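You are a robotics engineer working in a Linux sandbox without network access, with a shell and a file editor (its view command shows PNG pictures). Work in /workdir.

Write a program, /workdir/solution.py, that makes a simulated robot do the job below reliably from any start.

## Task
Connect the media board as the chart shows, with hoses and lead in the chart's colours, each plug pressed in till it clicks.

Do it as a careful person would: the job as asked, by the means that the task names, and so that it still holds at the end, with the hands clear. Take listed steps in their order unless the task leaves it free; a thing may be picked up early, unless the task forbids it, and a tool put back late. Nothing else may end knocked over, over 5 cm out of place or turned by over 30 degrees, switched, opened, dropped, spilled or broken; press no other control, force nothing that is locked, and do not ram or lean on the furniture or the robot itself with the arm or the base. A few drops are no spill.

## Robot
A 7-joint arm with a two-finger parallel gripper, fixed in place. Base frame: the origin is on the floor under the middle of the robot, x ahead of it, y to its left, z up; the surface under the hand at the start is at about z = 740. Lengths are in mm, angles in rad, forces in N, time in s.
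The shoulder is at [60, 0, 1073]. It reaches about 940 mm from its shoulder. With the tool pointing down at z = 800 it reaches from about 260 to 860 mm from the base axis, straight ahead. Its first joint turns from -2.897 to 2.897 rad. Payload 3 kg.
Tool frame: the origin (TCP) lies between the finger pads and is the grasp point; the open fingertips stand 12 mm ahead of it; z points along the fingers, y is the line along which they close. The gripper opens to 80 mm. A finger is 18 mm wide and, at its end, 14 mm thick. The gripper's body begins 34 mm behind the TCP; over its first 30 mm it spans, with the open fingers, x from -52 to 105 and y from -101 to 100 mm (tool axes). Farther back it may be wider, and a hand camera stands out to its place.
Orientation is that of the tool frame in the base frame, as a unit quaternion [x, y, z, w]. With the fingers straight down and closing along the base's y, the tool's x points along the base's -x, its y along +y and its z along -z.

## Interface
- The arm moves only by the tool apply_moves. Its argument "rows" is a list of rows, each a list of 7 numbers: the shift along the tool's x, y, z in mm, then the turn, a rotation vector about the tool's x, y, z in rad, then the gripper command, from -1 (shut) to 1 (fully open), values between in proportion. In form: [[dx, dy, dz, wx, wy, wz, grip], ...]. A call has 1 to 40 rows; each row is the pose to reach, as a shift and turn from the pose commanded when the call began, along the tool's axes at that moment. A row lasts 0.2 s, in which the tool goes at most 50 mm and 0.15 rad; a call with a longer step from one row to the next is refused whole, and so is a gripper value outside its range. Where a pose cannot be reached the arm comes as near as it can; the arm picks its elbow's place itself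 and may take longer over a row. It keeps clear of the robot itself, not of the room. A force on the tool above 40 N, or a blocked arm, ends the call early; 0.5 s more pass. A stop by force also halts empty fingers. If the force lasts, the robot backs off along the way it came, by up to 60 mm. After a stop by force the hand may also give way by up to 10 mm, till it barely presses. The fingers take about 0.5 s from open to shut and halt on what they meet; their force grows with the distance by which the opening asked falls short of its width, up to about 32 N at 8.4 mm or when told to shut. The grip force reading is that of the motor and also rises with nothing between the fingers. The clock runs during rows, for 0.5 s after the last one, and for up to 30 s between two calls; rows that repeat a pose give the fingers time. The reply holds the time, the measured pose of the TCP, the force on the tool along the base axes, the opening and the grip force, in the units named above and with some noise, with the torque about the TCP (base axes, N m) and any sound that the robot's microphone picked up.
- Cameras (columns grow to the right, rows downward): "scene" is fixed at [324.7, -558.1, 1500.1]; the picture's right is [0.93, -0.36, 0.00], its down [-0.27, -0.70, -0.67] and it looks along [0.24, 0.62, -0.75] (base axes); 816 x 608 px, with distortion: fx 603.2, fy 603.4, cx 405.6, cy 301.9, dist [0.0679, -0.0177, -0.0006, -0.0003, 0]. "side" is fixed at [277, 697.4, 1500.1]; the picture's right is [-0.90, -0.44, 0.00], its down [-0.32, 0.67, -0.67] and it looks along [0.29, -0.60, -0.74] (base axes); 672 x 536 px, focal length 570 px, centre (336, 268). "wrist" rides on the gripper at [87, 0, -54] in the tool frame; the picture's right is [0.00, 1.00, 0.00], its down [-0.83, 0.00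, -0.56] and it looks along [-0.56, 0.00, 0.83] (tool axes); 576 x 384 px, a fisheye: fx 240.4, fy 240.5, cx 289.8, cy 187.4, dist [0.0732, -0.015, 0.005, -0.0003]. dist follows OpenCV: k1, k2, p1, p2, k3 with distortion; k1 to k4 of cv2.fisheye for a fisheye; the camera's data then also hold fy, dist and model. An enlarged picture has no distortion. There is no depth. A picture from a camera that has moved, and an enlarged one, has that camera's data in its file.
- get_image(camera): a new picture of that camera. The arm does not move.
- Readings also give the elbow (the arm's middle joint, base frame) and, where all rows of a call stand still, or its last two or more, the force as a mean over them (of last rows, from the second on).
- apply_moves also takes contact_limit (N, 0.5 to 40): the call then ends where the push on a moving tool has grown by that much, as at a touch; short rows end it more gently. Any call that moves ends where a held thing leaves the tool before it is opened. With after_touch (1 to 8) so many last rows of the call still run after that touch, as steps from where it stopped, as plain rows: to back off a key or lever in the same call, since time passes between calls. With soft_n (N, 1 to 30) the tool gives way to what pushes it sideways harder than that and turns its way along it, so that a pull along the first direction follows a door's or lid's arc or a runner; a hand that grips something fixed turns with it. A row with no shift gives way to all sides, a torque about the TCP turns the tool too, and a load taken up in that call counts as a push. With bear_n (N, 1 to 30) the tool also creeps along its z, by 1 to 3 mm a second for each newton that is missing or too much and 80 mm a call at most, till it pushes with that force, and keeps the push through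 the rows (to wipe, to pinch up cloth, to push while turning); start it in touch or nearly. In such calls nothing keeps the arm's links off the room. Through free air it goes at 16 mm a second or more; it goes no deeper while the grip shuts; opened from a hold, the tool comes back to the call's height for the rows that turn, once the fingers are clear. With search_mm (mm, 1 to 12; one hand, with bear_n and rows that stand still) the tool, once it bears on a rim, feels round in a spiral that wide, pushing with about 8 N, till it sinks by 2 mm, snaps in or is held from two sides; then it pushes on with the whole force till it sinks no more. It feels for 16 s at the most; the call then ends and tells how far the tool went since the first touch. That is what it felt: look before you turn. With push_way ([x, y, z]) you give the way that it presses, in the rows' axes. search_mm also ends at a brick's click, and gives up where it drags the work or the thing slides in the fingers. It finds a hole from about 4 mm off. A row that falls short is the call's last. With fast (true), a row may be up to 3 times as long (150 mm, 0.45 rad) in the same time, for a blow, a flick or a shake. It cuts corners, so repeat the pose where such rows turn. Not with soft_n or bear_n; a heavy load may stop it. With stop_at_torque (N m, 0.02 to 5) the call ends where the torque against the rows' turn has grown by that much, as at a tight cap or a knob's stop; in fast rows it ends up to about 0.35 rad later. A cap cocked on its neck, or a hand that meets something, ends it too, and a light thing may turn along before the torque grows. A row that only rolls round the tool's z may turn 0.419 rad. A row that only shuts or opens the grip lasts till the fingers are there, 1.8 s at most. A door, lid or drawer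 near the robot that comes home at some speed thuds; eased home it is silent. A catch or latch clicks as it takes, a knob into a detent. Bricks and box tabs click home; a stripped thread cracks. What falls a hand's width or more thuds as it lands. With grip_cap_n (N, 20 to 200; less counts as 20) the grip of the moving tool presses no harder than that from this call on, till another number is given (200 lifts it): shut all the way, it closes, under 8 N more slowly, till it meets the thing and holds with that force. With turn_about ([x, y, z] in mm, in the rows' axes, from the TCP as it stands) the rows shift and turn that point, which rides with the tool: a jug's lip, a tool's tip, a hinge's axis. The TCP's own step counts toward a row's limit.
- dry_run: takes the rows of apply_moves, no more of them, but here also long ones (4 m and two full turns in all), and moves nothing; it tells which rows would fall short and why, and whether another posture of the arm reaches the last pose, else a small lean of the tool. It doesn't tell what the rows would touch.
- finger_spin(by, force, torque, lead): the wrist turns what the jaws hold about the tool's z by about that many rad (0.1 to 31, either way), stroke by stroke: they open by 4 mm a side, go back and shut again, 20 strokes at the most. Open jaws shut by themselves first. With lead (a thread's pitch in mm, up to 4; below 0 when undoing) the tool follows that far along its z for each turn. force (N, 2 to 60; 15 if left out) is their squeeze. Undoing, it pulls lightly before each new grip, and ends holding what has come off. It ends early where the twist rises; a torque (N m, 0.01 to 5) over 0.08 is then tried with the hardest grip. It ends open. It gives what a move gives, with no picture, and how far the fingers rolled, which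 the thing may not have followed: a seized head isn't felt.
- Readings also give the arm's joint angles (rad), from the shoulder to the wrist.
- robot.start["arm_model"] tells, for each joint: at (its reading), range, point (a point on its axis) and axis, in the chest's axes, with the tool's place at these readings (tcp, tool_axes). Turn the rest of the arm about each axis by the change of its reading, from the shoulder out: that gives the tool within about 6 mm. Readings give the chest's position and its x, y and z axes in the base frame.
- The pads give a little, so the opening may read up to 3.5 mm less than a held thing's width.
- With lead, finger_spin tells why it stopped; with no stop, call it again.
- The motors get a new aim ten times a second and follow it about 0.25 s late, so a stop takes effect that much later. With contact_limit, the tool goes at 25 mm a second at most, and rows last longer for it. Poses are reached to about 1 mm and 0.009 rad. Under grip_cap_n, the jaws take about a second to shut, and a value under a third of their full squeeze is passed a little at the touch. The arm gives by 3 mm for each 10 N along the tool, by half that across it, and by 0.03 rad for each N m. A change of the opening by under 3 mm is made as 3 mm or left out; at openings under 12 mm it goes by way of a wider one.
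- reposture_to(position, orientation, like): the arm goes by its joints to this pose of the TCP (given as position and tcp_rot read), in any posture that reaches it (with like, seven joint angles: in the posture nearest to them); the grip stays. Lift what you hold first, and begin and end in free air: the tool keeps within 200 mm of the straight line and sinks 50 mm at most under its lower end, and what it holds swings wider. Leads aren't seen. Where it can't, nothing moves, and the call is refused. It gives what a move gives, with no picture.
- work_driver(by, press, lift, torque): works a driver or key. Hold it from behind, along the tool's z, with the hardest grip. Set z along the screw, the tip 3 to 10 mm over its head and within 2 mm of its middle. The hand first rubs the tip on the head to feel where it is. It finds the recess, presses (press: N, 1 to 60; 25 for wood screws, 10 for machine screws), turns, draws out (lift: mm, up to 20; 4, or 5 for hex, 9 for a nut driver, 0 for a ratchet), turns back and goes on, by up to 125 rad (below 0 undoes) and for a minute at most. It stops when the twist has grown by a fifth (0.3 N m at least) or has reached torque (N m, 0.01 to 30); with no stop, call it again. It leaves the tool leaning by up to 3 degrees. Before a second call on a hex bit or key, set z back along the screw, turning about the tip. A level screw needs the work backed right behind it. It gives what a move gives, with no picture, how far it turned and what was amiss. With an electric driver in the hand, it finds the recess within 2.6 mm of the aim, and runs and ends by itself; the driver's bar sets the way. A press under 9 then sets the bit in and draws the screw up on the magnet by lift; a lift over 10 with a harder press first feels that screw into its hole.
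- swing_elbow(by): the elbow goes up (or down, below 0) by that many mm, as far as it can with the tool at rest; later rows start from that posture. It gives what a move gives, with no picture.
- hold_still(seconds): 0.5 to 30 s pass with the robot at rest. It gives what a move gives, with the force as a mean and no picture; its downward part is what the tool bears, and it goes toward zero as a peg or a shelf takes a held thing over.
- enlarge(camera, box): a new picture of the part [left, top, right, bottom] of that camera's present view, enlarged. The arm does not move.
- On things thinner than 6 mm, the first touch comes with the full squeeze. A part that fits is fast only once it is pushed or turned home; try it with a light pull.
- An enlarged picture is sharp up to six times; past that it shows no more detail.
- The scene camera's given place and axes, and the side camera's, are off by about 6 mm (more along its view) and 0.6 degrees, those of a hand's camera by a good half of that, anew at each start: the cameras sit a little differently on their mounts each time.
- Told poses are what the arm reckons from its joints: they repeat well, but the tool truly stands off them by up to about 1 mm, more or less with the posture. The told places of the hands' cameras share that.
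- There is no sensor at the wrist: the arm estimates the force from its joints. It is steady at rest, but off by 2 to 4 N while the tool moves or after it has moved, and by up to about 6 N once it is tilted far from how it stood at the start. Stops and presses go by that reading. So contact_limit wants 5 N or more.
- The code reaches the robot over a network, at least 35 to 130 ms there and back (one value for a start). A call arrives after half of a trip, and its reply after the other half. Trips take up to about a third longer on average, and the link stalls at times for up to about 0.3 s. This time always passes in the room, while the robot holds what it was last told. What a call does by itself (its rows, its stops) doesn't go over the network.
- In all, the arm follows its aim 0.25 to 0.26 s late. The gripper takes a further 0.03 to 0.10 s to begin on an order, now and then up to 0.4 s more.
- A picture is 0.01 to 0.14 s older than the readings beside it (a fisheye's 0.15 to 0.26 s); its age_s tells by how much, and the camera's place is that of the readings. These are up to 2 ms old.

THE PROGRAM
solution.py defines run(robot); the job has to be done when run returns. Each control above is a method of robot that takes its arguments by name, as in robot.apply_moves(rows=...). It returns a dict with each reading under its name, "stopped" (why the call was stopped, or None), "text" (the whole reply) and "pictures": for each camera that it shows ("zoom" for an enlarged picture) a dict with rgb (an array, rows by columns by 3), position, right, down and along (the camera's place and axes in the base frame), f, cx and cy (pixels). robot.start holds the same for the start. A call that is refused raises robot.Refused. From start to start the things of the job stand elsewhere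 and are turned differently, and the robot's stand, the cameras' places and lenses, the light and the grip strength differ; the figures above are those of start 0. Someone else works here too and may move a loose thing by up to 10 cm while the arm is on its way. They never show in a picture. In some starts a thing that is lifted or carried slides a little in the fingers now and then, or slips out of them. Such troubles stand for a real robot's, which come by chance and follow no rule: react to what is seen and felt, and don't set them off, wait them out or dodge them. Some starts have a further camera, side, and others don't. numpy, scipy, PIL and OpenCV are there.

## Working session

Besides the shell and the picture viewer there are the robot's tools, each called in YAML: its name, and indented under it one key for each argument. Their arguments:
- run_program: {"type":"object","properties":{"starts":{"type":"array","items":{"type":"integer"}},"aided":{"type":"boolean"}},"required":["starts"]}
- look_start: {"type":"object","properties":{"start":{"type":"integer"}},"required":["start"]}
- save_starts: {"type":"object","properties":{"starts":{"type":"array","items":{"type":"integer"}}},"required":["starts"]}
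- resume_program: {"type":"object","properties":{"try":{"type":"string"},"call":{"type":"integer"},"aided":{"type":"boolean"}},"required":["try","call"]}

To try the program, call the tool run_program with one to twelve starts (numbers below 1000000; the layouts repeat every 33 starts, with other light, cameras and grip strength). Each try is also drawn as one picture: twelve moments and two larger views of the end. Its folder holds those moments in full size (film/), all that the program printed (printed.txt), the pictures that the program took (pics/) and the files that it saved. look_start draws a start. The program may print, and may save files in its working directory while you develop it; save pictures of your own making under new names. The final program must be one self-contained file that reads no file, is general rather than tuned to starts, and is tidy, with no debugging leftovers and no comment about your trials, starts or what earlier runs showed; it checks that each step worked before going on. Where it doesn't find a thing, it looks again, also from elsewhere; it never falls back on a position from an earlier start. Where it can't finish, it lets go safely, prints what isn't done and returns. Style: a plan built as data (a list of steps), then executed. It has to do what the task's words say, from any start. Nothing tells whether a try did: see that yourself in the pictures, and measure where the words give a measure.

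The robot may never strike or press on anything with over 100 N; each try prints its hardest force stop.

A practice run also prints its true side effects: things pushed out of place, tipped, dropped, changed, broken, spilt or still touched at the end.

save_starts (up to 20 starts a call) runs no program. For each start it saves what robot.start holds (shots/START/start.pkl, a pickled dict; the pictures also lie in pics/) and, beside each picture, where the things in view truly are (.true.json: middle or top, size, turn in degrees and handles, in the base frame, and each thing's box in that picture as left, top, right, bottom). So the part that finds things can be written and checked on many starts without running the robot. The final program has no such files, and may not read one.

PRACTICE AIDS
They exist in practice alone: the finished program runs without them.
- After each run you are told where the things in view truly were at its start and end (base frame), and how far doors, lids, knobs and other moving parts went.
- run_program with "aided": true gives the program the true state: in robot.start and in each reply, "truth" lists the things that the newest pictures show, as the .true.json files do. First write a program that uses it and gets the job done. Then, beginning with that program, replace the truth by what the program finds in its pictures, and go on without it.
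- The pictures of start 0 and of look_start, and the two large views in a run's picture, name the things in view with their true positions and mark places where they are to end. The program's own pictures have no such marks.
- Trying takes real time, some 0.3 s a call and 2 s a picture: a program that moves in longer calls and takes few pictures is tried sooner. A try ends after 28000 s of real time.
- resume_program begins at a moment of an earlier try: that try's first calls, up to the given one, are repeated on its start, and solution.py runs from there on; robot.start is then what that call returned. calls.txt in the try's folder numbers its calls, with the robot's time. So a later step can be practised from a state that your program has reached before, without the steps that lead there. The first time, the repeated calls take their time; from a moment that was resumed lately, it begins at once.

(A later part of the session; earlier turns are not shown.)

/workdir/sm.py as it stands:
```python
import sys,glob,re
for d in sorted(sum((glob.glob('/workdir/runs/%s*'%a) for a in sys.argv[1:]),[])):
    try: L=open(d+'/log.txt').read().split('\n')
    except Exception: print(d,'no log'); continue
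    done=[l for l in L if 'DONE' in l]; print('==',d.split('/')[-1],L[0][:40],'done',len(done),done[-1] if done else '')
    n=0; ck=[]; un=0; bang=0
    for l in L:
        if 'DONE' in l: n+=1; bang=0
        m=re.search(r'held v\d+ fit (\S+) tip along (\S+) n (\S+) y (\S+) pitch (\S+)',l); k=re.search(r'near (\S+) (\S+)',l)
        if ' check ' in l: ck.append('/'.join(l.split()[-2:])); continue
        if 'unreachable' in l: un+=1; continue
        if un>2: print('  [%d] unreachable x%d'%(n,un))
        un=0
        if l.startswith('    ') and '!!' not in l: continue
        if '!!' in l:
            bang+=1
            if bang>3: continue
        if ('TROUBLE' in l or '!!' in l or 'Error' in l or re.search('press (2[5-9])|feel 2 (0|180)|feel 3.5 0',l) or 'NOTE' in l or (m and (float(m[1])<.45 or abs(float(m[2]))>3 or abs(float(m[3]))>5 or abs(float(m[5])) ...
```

run_program:
  starts: [38,52,53,45]
  aided: true

```text
start 38: the program ran to its end; ended at 1161 s after 875 calls; force stops 0; side effects: mb blue0 a on the floor; mb blue0 b on the floor; picture: runs/038_start38/film.png
truly, at the start (base frame, mm): blue hose middle [458.0, -178.0, 744.0]; blue hose plug middle [458.0, -29.0, 747.0], turned 179.0 degrees; blue hose plug middle [459.0, -328.0, 747.0], turned 178.0 degrees; blue hose middle [578.0, 221.0, 744.0]; blue hose plug middle [612.0, 367.0, 747.0], turned 166.0 degrees; blue hose plug middle [544.0, 75.0, 747.0], turned 165.0 degrees; red hose middle [447.0, 224.0, 744.0]; red hose plug middle [443.0, 373.0, 747.0], turned -177.0 degrees; red hose plug middle [450.0, 74.0, 747.0], turned -178.0 degrees; red hose middle [534.0, -188.0, 744.0]; red hose plug middle [533.0, -39.0, 747.0], turned -177.0 degrees; red hose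 plug middle [536.0, -338.0, 747.0], turned -178.0 degrees; yellow hose middle [489.0, 258.0, 744.0]; yellow hose plug middle [496.0, 408.0, 747.0], turned 178.0 degrees; yellow hose plug middle [482.0, 109.0, 747.0], turned 177.0 degrees; yellow hose middle [496.0, -159.0, 744.0]
truly, at the end (base frame, mm): blue hose middle [258.0, -319.0, 4.0]; blue hose plug middle [403.0, -354.0, 8.0], turned 77.0 degrees; blue hose middle [748.0, 160.0, 879.0]; blue hose plug middle [748.0, 88.0, 804.0], turned 51.0 degrees; blue hose plug middle [748.0, 218.0, 803.0], turned -152.0 degrees; red hose middle [702.0, 146.0, 874.0]; red hose plug middle [695.0, 62.0, 803.0], turned 67.0 degrees; red hose plug middle [707.0, 218.0, 803.0], turned -138.0 degrees; red hose middle [661.0, -77.0, 878.0]; red hose plug middle [642.0, -138.0, 803.0], turned 119.0 degrees; red hose plug middle [695.0, -32.0, 803.0], turned -136.0 degrees; yellow hose middle [641.0, 162.0, 879.0]; yellow hose plug middle [642.0, 88.0, 804.0], turned 45.0 degrees; yellow hose plug middle [637.0, 218.0, 803.0], turned -154.0 degrees; yellow hose middle [668.0, -73.0, 877.0]; yellow hose plug middle [642.0, -8.0, 803.0], turned 59.0 degrees
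supply cold: the plug slipped out of the fingers.
supply warm: the plug slipped out of the fingers.
supply alarm: the plug slipped out of the fingers.
supply gas: the plug slipped out of the fingers.
filter out: the plug slipped out of the fingers.
filter out: its plug was not found.
filter out: its plug was not found.
filter out: its plug was not found.
filter out: its plug was not found.
torch cold: its plug lies where it cannot be reached.
torch cold: its plug lies where it cannot be reached.
torch cold: its plug was not found.
torch cold: its plug lies where it cannot be reached.
torch cold: its plug was not found.
torch cold: its plug was not found.
torch cold: its plug lies where it cannot be reached.
torch cold: its plug was not found.
torch cold: its plug lies where it cannot be reached.
torch cold: its plug lies where it cannot be reached.
torch cold: its plug lies where it cannot be reached.

start 52: the program ran to its end; ended at 1324 s after 951 calls; force stops 0; side effects: mb blue0 a on the floor; mb blue0 b on the floor; picture: runs/038_start52/film.png
truly, at the start (base frame, mm): blue hose middle [389.0, -99.0, 744.0]; blue hose plug middle [380.0, 51.0, 747.0], turned -177.0 degrees; blue hose plug middle [399.0, -248.0, 747.0], turned -178.0 degrees; blue hose middle [539.0, 360.0, 744.0]; blue hose plug middle [591.0, 501.0, 747.0], turned 159.0 degrees; blue hose plug middle [488.0, 220.0, 747.0], turned 158.0 degrees; red hose middle [394.0, 354.0, 744.0]; red hose plug middle [391.0, 503.0, 747.0], turned -176.0 degrees; red hose plug middle [398.0, 204.0, 747.0], turned -177.0 degrees; red hose middle [489.0, -30.0, 744.0]; red hose plug middle [496.0, 119.0, 747.0], turned 179.0 degrees; red hose plug middle [482.0, -180.0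, 747.0], turned 178.0 degrees; yellow hose middle [447.0, 360.0, 744.0]; yellow hose plug middle [447.0, 509.0, 747.0], turned -179.0 degrees; yellow hose plug middle [448.0, 210.0, 747.0], turned -180.0 degrees; yellow hose middle [425.0, -72.0, 744.0]
truly, at the end (base frame, mm): blue hose middle [330.0, -239.0, 11.0]; blue hose plug middle [462.0, -307.0, 7.0], turned -114.0 degrees; blue hose plug middle [204.0, -169.0, 10.0], turned 72.0 degrees; blue hose middle [699.0, 261.0, 879.0]; blue hose plug middle [698.0, 188.0, 804.0], turned 53.0 degrees; blue hose plug middle [698.0, 318.0, 803.0], turned -154.0 degrees; red hose middle [654.0, 249.0, 873.0]; red hose plug middle [645.0, 162.0, 803.0], turned 65.0 degrees; red hose plug middle [657.0, 319.0, 803.0], turned -145.0 degrees; red hose middle [612.0, 23.0, 879.0]; red hose plug middle [592.0, -37.0, 803.0], turned 96.0 degrees; red hose plug middle [645.0, 68.0, 803.0], turned -137.0 degrees; yellow hose middle [591.0, 262.0, 879.0]; yellow hose plug middle [592.0, 188.0, 803.0], turned 44.0 degrees; yellow hose plug middle [587.0, 318.0, 803.0], turned -162.0 degrees; yellow hose middle [619.0, 28.0, 877.0]
supply cold: the plug slipped out of the fingers.
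supply warm: the plug slipped out of the fingers.
supply alarm: the plug slipped out of the fingers.
supply gas: the plug slipped out of the fingers.
filter out: the plug slipped out of the fingers.
filter out: its plug was not found.
filter out: its plug was not found.
filter out: its plug was not found.
filter out: its plug was not found.
torch cold: its plug was not found.
torch cold: its plug was not found.
torch cold: its plug was not found.
torch cold: its plug was not found.
torch cold: its plug was not found.
torch cold: its plug was not found.
torch cold: its plug was not found.
torch cold: its plug was not found.
torch cold: its plug was not found.
torch cold: its plug was not found.
torch cold: its plug was not found.

start 53: the program ran to its end; ended at 1087 s after 784 calls; force stops 0; side effects: none; picture: runs/038_start53/film.png
truly, at the start (base frame, mm): blue hose middle [644.0, -190.0, 744.0]; blue hose plug middle [655.0, -41.0, 747.0], turned 175.0 degrees; blue hose plug middle [634.0, -339.0, 747.0], turned 174.0 degrees; blue hose middle [680.0, 316.0, 744.0]; blue hose plug middle [702.0, 464.0, 747.0], turned 171.0 degrees; blue hose plug middle [658.0, 168.0, 747.0], turned 170.0 degrees; red hose middle [536.0, 362.0, 744.0]; red hose plug middle [545.0, 511.0, 747.0], turned 179.0 degrees; red hose plug middle [527.0, 212.0, 747.0], turned 178.0 degrees; red hose middle [635.0, -55.0, 744.0]; red hose plug middle [645.0, 94.0, 747.0], turned 178.0 degrees; red hose plug middle [624.0, -204.0, 747.0], turned 177.0 degrees; yellow hose middle [601.0, 325.0, 744.0]; yellow hose plug middle [596.0, 474.0, 747.0], turned -178.0 degrees; yellow hose plug middle [605.0, 175.0, 747.0], turned -178.0 degrees; yellow hose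 middle [574.0, -69.0, 744.0]
truly, at the end (base frame, mm): blue hose middle [850.0, 31.0, 878.0]; blue hose plug middle [848.0, 92.0, 803.0], turned 73.0 degrees; blue hose plug middle [848.0, -38.0, 803.0], turned -112.0 degrees; blue hose middle [850.0, 261.0, 879.0]; blue hose plug middle [848.0, 318.0, 803.0], turned 27.0 degrees; blue hose plug middle [848.0, 188.0, 804.0], turned -127.0 degrees; red hose middle [803.0, 245.0, 874.0]; red hose plug middle [795.0, 162.0, 803.0], turned 66.0 degrees; red hose plug middle [807.0, 318.0, 803.0], turned -137.0 degrees; red hose middle [762.0, 21.0, 879.0]; red hose plug middle [742.0, -38.0, 803.0], turned 164.0 degrees; red hose plug middle [795.0, 68.0, 803.0], turned -134.0 degrees; yellow hose middle [744.0, 262.0, 878.0]; yellow hose plug middle [742.0, 188.0, 803.0], turned 45.0 degrees; yellow hose plug middle [737.0, 318.0, 803.0], turned -138.0 degrees; yellow hose middle [768.0, 33.0, 876.0]
filter in: its plug had to be moved clear first.
supply cold: the plug slipped out of the fingers.
supply warm: the plug slipped out of the fingers.
supply alarm: the plug slipped out of the fingers.
supply gas: the plug slipped out of the fingers.
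filter out: the plug slipped out of the fingers.
filter out: its plug was not found.
filter out: its plug was not found.
filter out: its plug was not found.
filter out: its plug was not found.
torch warm: the plug slipped out of the fingers.
valve out: the plug slipped out of the fingers.
All plugs have clicked and are home.

start 45: the program ran to its end; ended at 1211 s after 937 calls; force stops 0; side effects: mb blue0 a on the floor; mb blue0 b on the floor; picture: runs/038_start45/film.png
truly, at the start (base frame, mm): blue hose middle [452.0, -32.0, 744.0]; blue hose plug middle [442.0, 117.0, 747.0], turned -177.0 degrees; blue hose plug middle [462.0, -181.0, 747.0], turned -178.0 degrees; blue hose middle [547.0, 408.0, 744.0]; blue hose plug middle [532.0, 557.0, 747.0], turned -175.0 degrees; blue hose plug middle [561.0, 259.0, 747.0], turned -176.0 degrees; red hose middle [435.0, 446.0, 744.0]; red hose plug middle [423.0, 595.0, 747.0], turned -173.0 degrees; red hose plug middle [448.0, 297.0, 747.0], turned -174.0 degrees; red hose middle [527.0, 43.0, 744.0]; red hose plug middle [521.0, 192.0, 747.0], turned -176.0 degrees; red hose plug middle [532.0, -107.0, 747.0], turned -177.0 degrees; yellow hose middle [496.0, 461.0, 744.0]; yellow hose plug middle [487.0, 610.0, 747.0], turned -176.0 degrees; yellow hose plug middle [506.0, 312.0, 747.0], turned -176.0 degrees; yellow hose middle [490.0, 40.0, 744.0]
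truly, at the end (base frame, mm): blue hose middle [350.0, -145.0, 4.0]; blue hose plug middle [464.0, -241.0, 7.0], turned 50.0 degrees; blue hose plug middle [257.0, -34.0, 8.0], turned -162.0 degrees; blue hose middle [749.0, 359.0, 879.0]; blue hose plug middle [748.0, 288.0, 804.0], turned 48.0 degrees; blue hose plug middle [748.0, 418.0, 803.0], turned -155.0 degrees; red hose middle [703.0, 347.0, 874.0]; red hose plug middle [695.0, 262.0, 803.0], turned 65.0 degrees; red hose plug middle [707.0, 418.0, 803.0], turned -127.0 degrees; red hose middle [662.0, 122.0, 879.0]; red hose plug middle [642.0, 62.0, 803.0], turned 118.0 degrees; red hose plug middle [695.0, 168.0, 803.0], turned -135.0 degrees; yellow hose middle [642.0, 361.0, 879.0]; yellow hose plug middle [642.0, 288.0, 803.0], turned 46.0 degrees; yellow hose plug middle [637.0, 418.0, 803.0], turned -151.0 degrees; yellow hose middle [668.0, 128.0, 877.0]
supply cold: the plug slipped out of the fingers.
supply warm: the plug slipped out of the fingers.
supply alarm: the plug slipped out of the fingers.
supply gas: the plug slipped out of the fingers.
filter out: the plug slipped out of the fingers.
filter out: its plug was not found.
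filter out: its plug was not found.
filter out: its plug was not found.
filter out: its plug was not found.
torch cold: its plug was not found.
torch cold: its plug was not found.
torch cold: its plug was not found.
torch cold: its plug was not found.
torch cold: its plug was not found.
torch cold: its plug was not found.
torch cold: its plug was not found.
torch cold: its plug was not found.
torch cold: its plug was not found.
torch cold: its plug was not found.
torch cold: its plug was not found.
```

```bash
cd /workdir && python3 sm.py 038 | grep -v "test drop\|changed by as much" | cut -c1-120
```

```text
== 038_start38  22.2 board [695.3  39.5 740. ] [1.4 1.  done 13 986.4 DONE valve out wall 1124 call 716
  [0]  36.6  NOTE lower err [-0.6 -0.5  3.4] [ 0.7 -0.8  3.3] [-0.04, -0.02, 0.2]
  [1]  86.5 TROUBLE supply cold the plug slipped out of the fingers 5.1
  [1]  91.0 NOTE way back failed
  [1] 110.4  held v17 fit 0.60 tip along 3.2 n -5.0 y -0.1 pitch -5.5 gap 13.9 [ 1.   0.9 -0.7  1.9  0.3  0.1  0.6]
  [3] 201.3 TROUBLE supply warm the plug slipped out of the fingers 5.1
  [3] 236.2  feel 2 0 [1.6 0.2 0.1] [-0.2 -0.8  0.2] [-2.3 -0.9  8.1] 13.9 []
  [3] 243.6  feel 2 180 [-1.8 -0.2 -3.3] [ 0.  -0.5 -0. ] [-2.2 -2.1  4.3] 13.9 []
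  [5] 334.9 TROUBLE supply alarm the plug slipped out of the fingers 3.1
  [5] 365.5  held v55 fit 0.61 tip along 1.7 n -2.3 y -0.4 pitch -9.3 gap 14.3 [ 1.3  0.9 -0.8  2.1  0.6  0.   0.5]
  [7] 454.5 TROUBLE supply gas the plug slipped out of the fingers 5.1
  [7] 458.5 NOTE way back failed
  [9] 571.8 TROUBLE filter out the plug slipped out of the fingers 0.0
  [9] 598.1 TROUBLE filter out its plug was not found 79.6
  [9] 623.7 TROUBLE filter out its plug was not found 79.6
  [9] 649.0 TROUBLE filter out its plug was not found 79.6
  [9] 674.7 TROUBLE filter out its plug was not found 79.6
  [9] 705.2 NOTE unplugged
  [9]    !! 710.2 apply_moves None ['heard: thud, thud']
  [9] 727.1 TROUBLE torch cold its plug lies where it cannot be reached 79.9
  [9] 749.3 TROUBLE torch cold its plug lies where it cannot be reached 79.9
  [9] 781.2 TROUBLE torch cold its plug was not found 79.9
  [9] 801.1 TROUBLE torch cold its plug lies where it cannot be reached 79.9
  [9] 833.0 TROUBLE torch cold its plug was not found 79.9
  [11] 950.0  held v191 fit 0.55 tip along 3.9 n -4.9 y -0.1 pitch -9.6 gap 14.3 [-0.   0.5 -0.3  2.1  1.4  0.6 -2.2]
  [13] 1033.2 TROUBLE torch cold its plug was not found 79.6
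  [13] 1052.0 TROUBLE torch cold its plug lies where it cannot be reached 79.6
  [13] 1081.4 TROUBLE torch cold its plug was not found 79.6
  [13] 1100.1 TROUBLE torch cold its plug lies where it cannot be reached 79.6
  [13] 1120.7 TROUBLE torch cold its plug lies where it cannot be reached 79.6
  [13] 1159.7 TROUBLE torch cold its plug lies where it cannot be reached 79.6
  [13] RuntimeError: enough
== 038_start45  22.1 board [695.6 240.8 740.4] [ 0.8  2 done 13 995.3 DONE valve out wall 1177 call 742
  [1]  83.2 TROUBLE supply cold the plug slipped out of the fingers 5.2
  [1]  87.5 NOTE way back failed
  [3] 190.4 TROUBLE supply warm the plug slipped out of the fingers 5.0
  [3] 201.5 NOTE way back failed
  [5] 318.6 TROUBLE supply alarm the plug slipped out of the fingers 3.4
  [5] 324.7 NOTE way back failed
  [5] 348.2  held v55 fit 0.61 tip along -4.7 n -3.9 y 1.4 pitch -8.9 gap 14.2 [ 1.2  0.9 -0.6  1.7 -0.3  0.4  1.4]
  [7] 435.9 TROUBLE supply gas the plug slipped out of the fingers 5.0
  [7] 439.6 NOTE way back failed
  [9] 550.1 TROUBLE filter out the plug slipped out of the fingers 0.0
  [9] 576.0 TROUBLE filter out its plug was not found 79.9
  [9] 601.2 TROUBLE filter out its plug was not found 79.9
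  [9] 627.1 TROUBLE filter out its plug was not found 79.9
  [9] 652.8 TROUBLE filter out its plug was not found 79.9
  [9] 682.7 NOTE unplugged
  [9]    !! 687.3 apply_moves None ['heard: thud, thud']
  [9] 712.1 TROUBLE torch cold its plug was not found 80.0
  [9] 741.6 TROUBLE torch cold its plug was not found 80.0
  [9] 774.8 TROUBLE torch cold its plug was not found 80.0
  [9] 804.1 TROUBLE torch cold its plug was not found 80.0
  [9] 837.2 TROUBLE torch cold its plug was not found 80.0
  [12] 988.8  feel 2 0 [ 1.9 -0.1 -3.5] [-0.1 -0.4  0.2] [0.3 1.2 3.5] 13.8 []
  [13] 1046.3 TROUBLE torch cold its plug was not found 80.0
  [13] 1073.8 TROUBLE torch cold its plug was not found 80.0
  [13] 1103.2 TROUBLE torch cold its plug was not found 80.0
  [13] 1134.3 TROUBLE torch cold its plug was not found 80.0
  [13] 1161.9 TROUBLE torch cold its plug was not found 80.0
  [13] 1210.9 TROUBLE torch cold its plug was not found 80.0
  [13] RuntimeError: enough
== 038_start52  23.6 board [645.4 139.7 740.3] [-0.2 -1 done 13 1106.0 DONE valve out wall 1215 call 759
  [1]  90.2 TROUBLE supply cold the plug slipped out of the fingers 5.2
  [1]  94.9 NOTE way back failed
  [1]    !! 101.7 apply_moves None ['heard: thud']
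  [3] 212.1 TROUBLE supply warm the plug slipped out of the fingers 5.2
  [3] 219.6 NOTE way back failed
  [5] 350.8 TROUBLE supply alarm the plug slipped out of the fingers 3.6
  [5] 375.2 near 0.69 49 73 51
  [7] 486.2 TROUBLE supply gas the plug slipped out of the fingers 5.2
  [7] 490.2 NOTE way back failed
  [9] 610.0 TROUBLE filter out the plug slipped out of the fingers 0.0
  [9] 637.7 TROUBLE filter out its plug was not found 79.6
  [9] 665.7 TROUBLE filter out its plug was not found 79.6
  [9] 693.7 TROUBLE filter out its plug was not found 79.6
  [9] 721.1 TROUBLE filter out its plug was not found 79.6
  [9]    !! 752.9 apply_moves None ['heard: thud, thud']
  [9] 752.9 NOTE unplugged
  [9] 786.1 TROUBLE torch cold its plug was not found 79.5
  [9] 824.6 TROUBLE torch cold its plug was not found 79.5
  [9] 865.0 TROUBLE torch cold its plug was not found 79.5
  [9] 903.4 TROUBLE torch cold its plug was not found 79.5
  [9] 941.6 TROUBLE torch cold its plug was not found 79.5
  [10] 1014.7 near 0.69 49 94 57
  [11] 1068.1  held v203 fit 0.57 tip along 2.7 n -4.1 y -0.5 pitch -9.2 gap 14.4 [-0.2  0.3  0.1  2.3  1.6  0.4 -2.3]
  [13] 1159.7 TROUBLE torch cold its plug was not found 80.0
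  [13] 1189.1 TROUBLE torch cold its plug was not found 80.0
  [13] 1218.5 TROUBLE torch cold its plug was not found 80.0
  [13] 1247.8 TROUBLE torch cold its plug was not found 80.0
  [13] 1277.3 TROUBLE torch cold its plug was not found 80.0
  [13] 1323.5 TROUBLE torch cold its plug was not found 80.0
  [13] RuntimeError: enough
== 038_start53  23.7 board [795.5 138.1 740.1] [1.9 1.7 done 15 1052.6 DONE valve out wall 1210 call 755
  [0]  50.6 near 0.66 73 78 65
  [0]  58.0 TROUBLE filter in its plug had to be moved clear first 13.9
  [0] 103.5  feel 2 0 [ 1.6  1.4 -0.7] [ 0.  -0.  -0.1] [ 0.  -0.2  6.3] 14.1 []
  [1] 131.7 TROUBLE supply cold the plug slipped out of the fingers 4.9
  [1] 136.4 NOTE way back failed
  [3] 249.7 TROUBLE supply warm the plug slipped out of the fingers 5.1
  [3] 290.2  press 25 -4 0 [ -0.7   0.1 -14.7] [-0.4 -4.5  0.1] [-4.3 -2.7 18.9] 14.1 ['heard: snap']
  [5] 378.0 TROUBLE supply alarm the plug slipped out of the fingers 3.4
  [5] 405.7  held v66 fit 0.64 tip along -0.6 n -0.8 y -0.3 pitch -11.9 gap 13.5 [ 0.8  0.9 -0.4  1.5 -0.5  0.4  1.4]
  [7] 495.4 TROUBLE supply gas the plug slipped out of the fingers 5.3
  [7] 499.0 NOTE way back failed
  [9] 613.2 TROUBLE filter out the plug slipped out of the fingers 0.0
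  [9] 640.2 TROUBLE filter out its plug was not found 80.0
  [9] 666.8 TROUBLE filter out its plug was not found 80.0
  [9] 693.5 TROUBLE filter out its plug was not found 80.0
  [9] 719.5 TROUBLE filter out its plug was not found 80.0
  [9] 750.6 NOTE unplugged
  [10] 810.9  held v144 fit 0.57 tip along 2.6 n -5.7 y -0.3 pitch -10.0 gap 14.1 [-0.3  0.9  0.4  1.6  0.1  0.1 -0.7]
  [13] 940.6 TROUBLE torch warm the plug slipped out of the fingers 0.0
  [13]    !! 945.6 apply_moves None ['heard: thud']
  [13] 965.1  held v167 fit 0.58 tip along 2.2 n -3.7 y -2.0 pitch -11.7 gap 14.1 [-0.7  0.8  0.6  2.   0.6  0.2 -1.5]
  [14] 1012.0 TROUBLE valve out the plug slipped out of the fingers 5.1
  [14] 1015.8 NOTE way back failed
  [14] 1049.3  press 25 -4 0 [ -0.8   0.1 -18.5] [ 0.4 -4.9  0.1] [-1.4  1.6 16.6] 14.1 ['heard: snap']
```

```bash
cd /workdir && ls && wc -l src/*.py dev.py && cat b.sh && cat src/00_head.py src/10_geometry.py src/20_camera.py src/25_linkage.py src/30_arm.py
```

```text
__pycache__
b.sh
ba.pkl
ba.py
base.py
cam.py
dev.py
e1.py
e2.py
e3.py
e4.py
ed.py
ehead.py
emu.py
etail.py
exp1.py
exp2.py
fl.py
held.pkl
kin.py
lg.sh
lib.py
m.py
mont.py
pics
runs
shots
sm.py
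solution.py
src
src_v1
src_v2
src_v3
src_v4
src_v5
start0
t1.py
t10.py
t11.py
t12.py
t13.py
t14.py
t15.py
t16.py
t17.py
t18.py
t19.py
t2.py
t20.py
t21.py
t22.py
t23.py
t24.py
t25.py
t26.pkl
t26.py
t27.py
t28.py
t29.py
t3.py
t30.py
t31.py
t32.py
t33.py
t34.py
t35.py
t36.py
t37.py
t38.py
t4.py
t5.py
t6.py
t7.py
t8.py
t9.py
tmp
   41 src/00_head.py
   77 src/10_geometry.py
   64 src/20_camera.py
   41 src/25_linkage.py
   99 src/30_arm.py
   93 src/40_board.py
  198 src/50_plugs.py
  192 src/60_room.py
  220 src/65_ways.py
  494 src/70_job.py
  131 dev.py
 1650 total
#!/bin/sh
cd /workdir; cat src/*.py dev.py > solution.py; for l in "$@"; do echo "$l" >> solution.py; done; python3 -m py_compile solution.py
"""Connects the media board as its chart shows: six hoses and a lead, each plug pressed till it clicks.

Lengths are in mm and forces in N; angles are in degrees, except joint angles and rows (rad).
"""
import itertools
import re
from contextlib import suppress
from dataclasses import dataclass, replace
from functools import partial

import cv2
import numpy as np
from scipy.optimize import least_squares
from scipy.spatial.transform import Rotation, Slerp

# The board in its own frame: the origin is on the bench under its middle, x points to the chart
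# and y to the supply block.
SOCKETS = {
    'supply cold': (53, 178), 'supply warm': (12, 178), 'supply alarm': (-23, 178), 'supply gas': (-58, 178),
    'filter in': (53, 48), 'filter out': (53, -48),
    'switch sig': (0, 75), 'switch out': (0, 22), 'switch in': (0, -72),
    'valve in': (-53, 48), 'valve out': (-53, -48),
    'torch cold': (53, -178), 'torch gas': (0, -178), 'torch warm': (-53, -178),
}
COLOURS = ('blue', 'red', 'yellow', 'black')
PLATE_TOP, BLOCK_TOP, SOCKET_TOP = 12.0, 38.0, 52.0
PLATE = (-80, 80, -260, 260)
BLOCKS = {
    'supply': (-73, 73, 159, 250), 'torch': (-73, 73, -250, -159),
    'filter': (34, 72, -66, 66), 'switch': (-19, 19, -90, 90), 'valve': (-72, -34, -66, 66),
}
BENCH = (-300, 90, -560, 414)
BENCH_HEIGHT = 740.0


class Trouble(Exception):
    """A step did not go as it should."""


class OutOfReach(Trouble):
    """The arm fell well short of a pose."""


# ---------------------------------------------------------------- geometry

UP = np.array([0.0, 0.0, 1.0])


def norm(v):
    return np.linalg.norm(v, axis=-1)


def unit(v):
    v = np.asarray(v, float)
    return v / (norm(v)[..., None] + 1e-12)


def turn(axis, degrees):
    return Rotation.from_rotvec(unit(axis) * np.radians(degrees)).as_matrix()


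def rotvec(matrix):
    return Rotation.from_matrix(matrix).as_rotvec()


def toward(degrees):
    """The level unit vector with this azimuth."""
    return np.array([np.cos(np.radians(degrees)), np.sin(np.radians(degrees)), 0.0])


def azimuth(v):
    return float(np.degrees(np.arctan2(v[1], v[0])))


def grid(*axes):
    return np.stack(np.meshgrid(*axes, indexing='ij'), -1).astype(float)


@dataclass
class Pose:
    """A frame: its origin, and its axes as columns."""
    at: np.ndarray
    axes: np.ndarray

    def __matmul__(self, other):
        return Pose(self.outer(other.at), self.axes @ other.axes)

    def inverse(self):
        return Pose(-self.at @ self.axes, self.axes.T)

    def outer(self, points):
        return np.asarray(points, float) @ self.axes.T + self.at

    def inner(self, points):
        return (np.asarray(points, float) - self.at) @ self.axes

    def shifted(self, by):
        return Pose(self.at + by, self.axes)


def angle_between(one, other):
    return float(np.degrees(norm(rotvec(one.axes.T @ other.axes))))


def paced(way, shift, twist):
    """Poses along a way of poses, after its first, at most shift mm and twist rad apart."""
    places = np.array([pose.at for pose in way])
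    turns = Rotation.from_matrix([pose.axes for pose in way])
    spans = np.maximum(norm(np.diff(places, axis=0)) / shift, (turns[:-1].inv() * turns[1:]).magnitude() / twist)
    times = np.concatenate([[0], np.cumsum(spans + 1e-6)])
    ticks = np.linspace(0, times[-1], int(np.ceil(times[-1])) + 1)[1:]
    places = np.column_stack([np.interp(ticks, times, column) for column in places.T])
    return [Pose(at, axes) for at, axes in zip(places, Slerp(times, turns)(ticks).as_matrix())]


def upright(at, heading):
    """The tool pointing straight down, its camera looking along the heading."""
    return Pose(np.asarray(at, float), turn(UP, heading) @ np.diag([-1.0, 1.0, -1.0]))


# ---------------------------------------------------------------- pictures

def ramp(value, zero, one):
    return np.clip((value - zero) / (one - zero), 0.0, 1.0)


def likeness(rgb, colour):
    """How much each pixel (0..1 floats) looks like a named colour, from 0 to 1."""
    hsv = cv2.cvtColor(rgb.reshape(1, -1, 3).astype(np.float32), cv2.COLOR_RGB2HSV).reshape(rgb.shape)
    hue, saturation, value = np.moveaxis(hsv, -1, 0)
    if colour == 'black':
        return ramp(value, 0.52, 0.36) * ramp(saturation * value, 0.13, 0.07)
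    if colour == 'steel':
        return ramp(value, 0.12, 0.3) * ramp(saturation, 0.55, 0.25)
    middle, width, least = {'blue': (222, 28, 0.25), 'red': (0, 16, 0.3), 'yellow': (48, 20, 0.25),
                            'brass': (42, 24, 0.2), 'orange': (18, 18, 0.25)}[colour]
    off = np.abs((hue - middle + 180) % 360 - 180)
    return ramp(off, width, 0.55 * width) * ramp(saturation, least, least + 0.2) * ramp(value, 0.04, 0.12)


class View:
    """A picture with its camera; mount corrects the camera's told place."""

    def __init__(self, picture, mount=None):
        self.lens = picture
        self.rgb = picture['rgb'].astype(np.float32) / 255
        axes = np.column_stack([picture['right'], picture['down'], picture['along']])
        self.told = Pose(np.array(picture['position'], float), axes)
        self.pose = self.told if mount is None else self.told @ mount

    def balanced(self):
        """The picture, scaled so that its bright and colourless parts are a light neutral grey."""
        pixels = self.rgb[::6, ::6].reshape(-1, 3)
        plain = pixels[pixels.min(1) >= 0.7 * pixels.max(1)]
        if len(plain) < 100:
            return self.rgb
        bright = plain[plain.sum(1) >= 0.7 * np.percentile(plain.sum(1), 93)]
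        return self.rgb * (0.75 / np.maximum(np.median(bright, axis=0), 0.3))

    def project(self, points):
        x, y, z = np.moveaxis(self.pose.inner(points), -1, 0)
        lens = self.lens
        if lens.get('model') == 'fisheye':
            off_axis = np.hypot(x, y) + 1e-9
            angle = np.arctan2(off_axis, z)
            scale = angle * np.polyval([*lens['dist'][::-1], 1], angle ** 2) / off_axis
        else:
            scale = 1 / np.maximum(z, 1.0)
            if lens.get('dist') is not None:
                k1, k2, _, _, k3 = lens['dist']
                scale = scale * np.polyval([k3, k2, k1, 1], np.minimum((x * x + y * y) * scale ** 2, 1.5))
        return np.stack([x * scale * lens['f'] + lens['cx'], y * scale * lens.get('fy', lens['f']) + lens['cy']], -1)

    def shows(self, points, margin=0):
        pixels = self.project(points)
        return np.all((pixels > margin) & (pixels < np.array(self.rgb.shape[1::-1]) - 1 - margin), axis=-1)

    def sample(self, points, image=None):
        """The picture's values (or those of an image made from it) at a 2D array of points."""
        image = self.rgb if image is None else image
        return cv2.remap(image, self.project(points).astype(np.float32), None, cv2.INTER_LINEAR,
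                         borderMode=cv2.BORDER_REPLICATE)


# ---------------------------------------------------------------- the arm

class Linkage:
    """The arm's joints, to foresee how near a way brings them to their stops."""

    def __init__(self, start):
        model, chest = start['arm_model'], np.array(start['chest position'])
        self.rest = np.array(model['at'])
        self.low, self.high = np.transpose(model['range'])
        # The first joint is kept to the front, so that the shoulder does not swing over.
        self.low[0], self.high[0] = -1.9, 1.9
        self.points, self.axes = chest + model['point'], unit(model['axis'])
        self.tool = Pose(chest + model['tcp'], np.transpose(model['tool_axes']))

    def correction(self, joints, goal):
        """The least change of the joints that takes the tool toward a goal."""
        spins = Rotation.from_rotvec(self.axes * (joints - self.rest)[:, None]).as_matrix()
        links = list(itertools.accumulate((Pose(point - spin @ point, spin) for point, spin in zip(self.points, spins)),
                                          Pose.__matmul__))
        points = np.array([link.outer(point) for link, point in zip(links, self.points)])
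        axes = np.array([link.axes @ axis for link, axis in zip(links, self.axes)])
        tool = links[-1] @ self.tool
        error = np.concatenate([(goal.at - tool.at) / 1000, rotvec(goal.axes @ tool.axes.T)])
        effects = np.hstack([np.cross(axes, tool.at - points) / 1000, axes])
        return effects @ np.linalg.solve(effects.T @ effects + 1e-4 * np.eye(6), error)

    def follow(self, joints, way):
        """The joint angles along a way of poses."""
        course = []
        for goal in paced(way, 40, 0.15):
            for _ in range(3):
                change = self.correction(joints, goal)
                joints = joints + change / max(1.0, np.abs(change).max() / 0.4)
            course.append(joints)
        return np.array(course)

    def leeway(self, course):
        """The least angle (rad) that any joint has left in a course of joint angles."""
        return np.minimum(course - self.low, self.high - course).min()


class Arm:
    """Moves the tool through poses of the base frame and takes pictures with the wrist camera."""

    def __init__(self, robot):
        self.robot = robot
        self.linkage = Linkage(robot.start)
        self.read(robot.start)
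        self.aim = self.pose
        self.grip = 1.0
        self.wrist = View(robot.start['pictures']['wrist'])
        self.eye = self.pose.inverse() @ self.wrist.told
        self.mount = Pose(np.zeros(3), np.eye(3))

    def read(self, reply):
        self.pose = Pose(np.array(reply['position'], float), Rotation.from_quat(reply['tcp_rot']).as_matrix())
        self.force = np.array(reply['contact_force'], float)
        self.gap = reply['finger_gap']
        self.joints = np.array(reply['joint angles'], float)
        return reply

    def rows(self, poses):
        steps = [self.aim.inverse() @ pose for pose in poses]
        return [[*step.at.tolist(), *rotvec(step.axes).tolist(), self.grip] for step in steps]

    def move(self, *goals, gap=None, step=45.0, rest=0, pressing=False, **options):
        """Goes through the goals; raises Trouble if it is stopped or keeps falling short, unless it is pressing."""
        if gap is not None:
            self.grip = min(gap / 40 - 1, 1.0)
        poses = paced([self.aim, *goals], step, 0.135)
        poses += poses[-1:] * rest
        shortfalls = 0
        while True:
            count = 1
            while count < min(len(poses), 40) and angle_between(self.aim, poses[count]) < 160:
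                count += 1
            reply = self.read(self.robot.apply_moves(rows=self.rows(poses[:count]), **options))
            short = re.search(r'out of reach.*?row (\d+)', reply['text'])
            self.aim = poses[count - 1] if pressing and not (short or reply['stopped']) else self.pose
            poses = poses[int(short[1]) if short else count:]
            if reply['stopped'] and not pressing:
                raise Trouble('the hand was stopped on its way')
            if pressing or not (poses or short):
                return reply
            if short:
                shortfalls += 1
                if shortfalls > 2 or len(poses) < 2 + rest:
                    raise OutOfReach('the arm could not reach')
                poses = paced([self.aim, poses[1]], step, 0.135) + poses[2:]

    def reaches(self, *goals):
        """Whether the arm could go through the goals from where it is."""
        return 'every row is in reach' in self.robot.dry_run(rows=self.rows(goals))['text']

    def easiest(self, approach, ways, least, ample):
        """Picks one of the ways that may follow an approach, or None if none leaves the joints the least leeway.

        Earlier ways are preferred, and so is more leeway up to what is ample (rad).
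        """
        joints = self.joints
        if approach:
            course = self.linkage.follow(joints, [self.aim, *approach])
            if self.linkage.leeway(course[len(course) // 4:]) < least:
                return None
            joints = course[-1]
        rated = []
        for rank, way in enumerate(ways):
            leeway = self.linkage.leeway(self.linkage.follow(joints, [[self.aim, *approach][-1], *way]))
            self.note('leeway', leeway)
            if leeway > least and self.reaches(*approach, *way):
                rated.append((min(leeway, ample) - 0.015 * rank, way))
                if leeway > ample:
                    break
        return max(rated, key=lambda entry: entry[0])[1] if rated else None

    def twisted(self):
        """Whether the elbow or the wrist is far from where it belongs with the tool upright."""
        return abs(self.joints[2]) > 0.6 or abs(self.joints[4]) > 1.0

    def unwind(self, pose):
        """Goes by the joints to an upright pose in free air, with the elbow up and the wrist untwisted."""
        like = [np.radians(azimuth(pose.at)), 0.3, 0.0, 1.9, 0.0, 0.9, 0.0]
        self.read(self.robot.reposture_to(position=pose.at.tolist(), like=like,
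                                          orientation=Rotation.from_matrix(pose.axes).as_quat().tolist()))
        self.aim = self.pose

    def overview(self):
        return View(self.robot.get_image(camera='wrist')['pictures']['wrist'], self.mount)

    def look(self, target, radius):
        """An enlarged wrist picture of a ball around the target."""
        self.wrist.pose = self.pose @ self.eye @ self.mount
        middle = self.wrist.project(target)
        size = np.array(self.wrist.rgb.shape[1::-1])
        half = np.clip(self.wrist.lens['f'] * np.arctan2(radius, norm(target - self.wrist.pose.at)), 40, 150)
        middle = np.clip(middle, half, size - half)
        box = [int(round(edge)) for edge in (*(middle - half), *(middle + half))]
        return View(self.robot.enlarge(camera='wrist', box=box)['pictures']['zoom'], self.mount)
```

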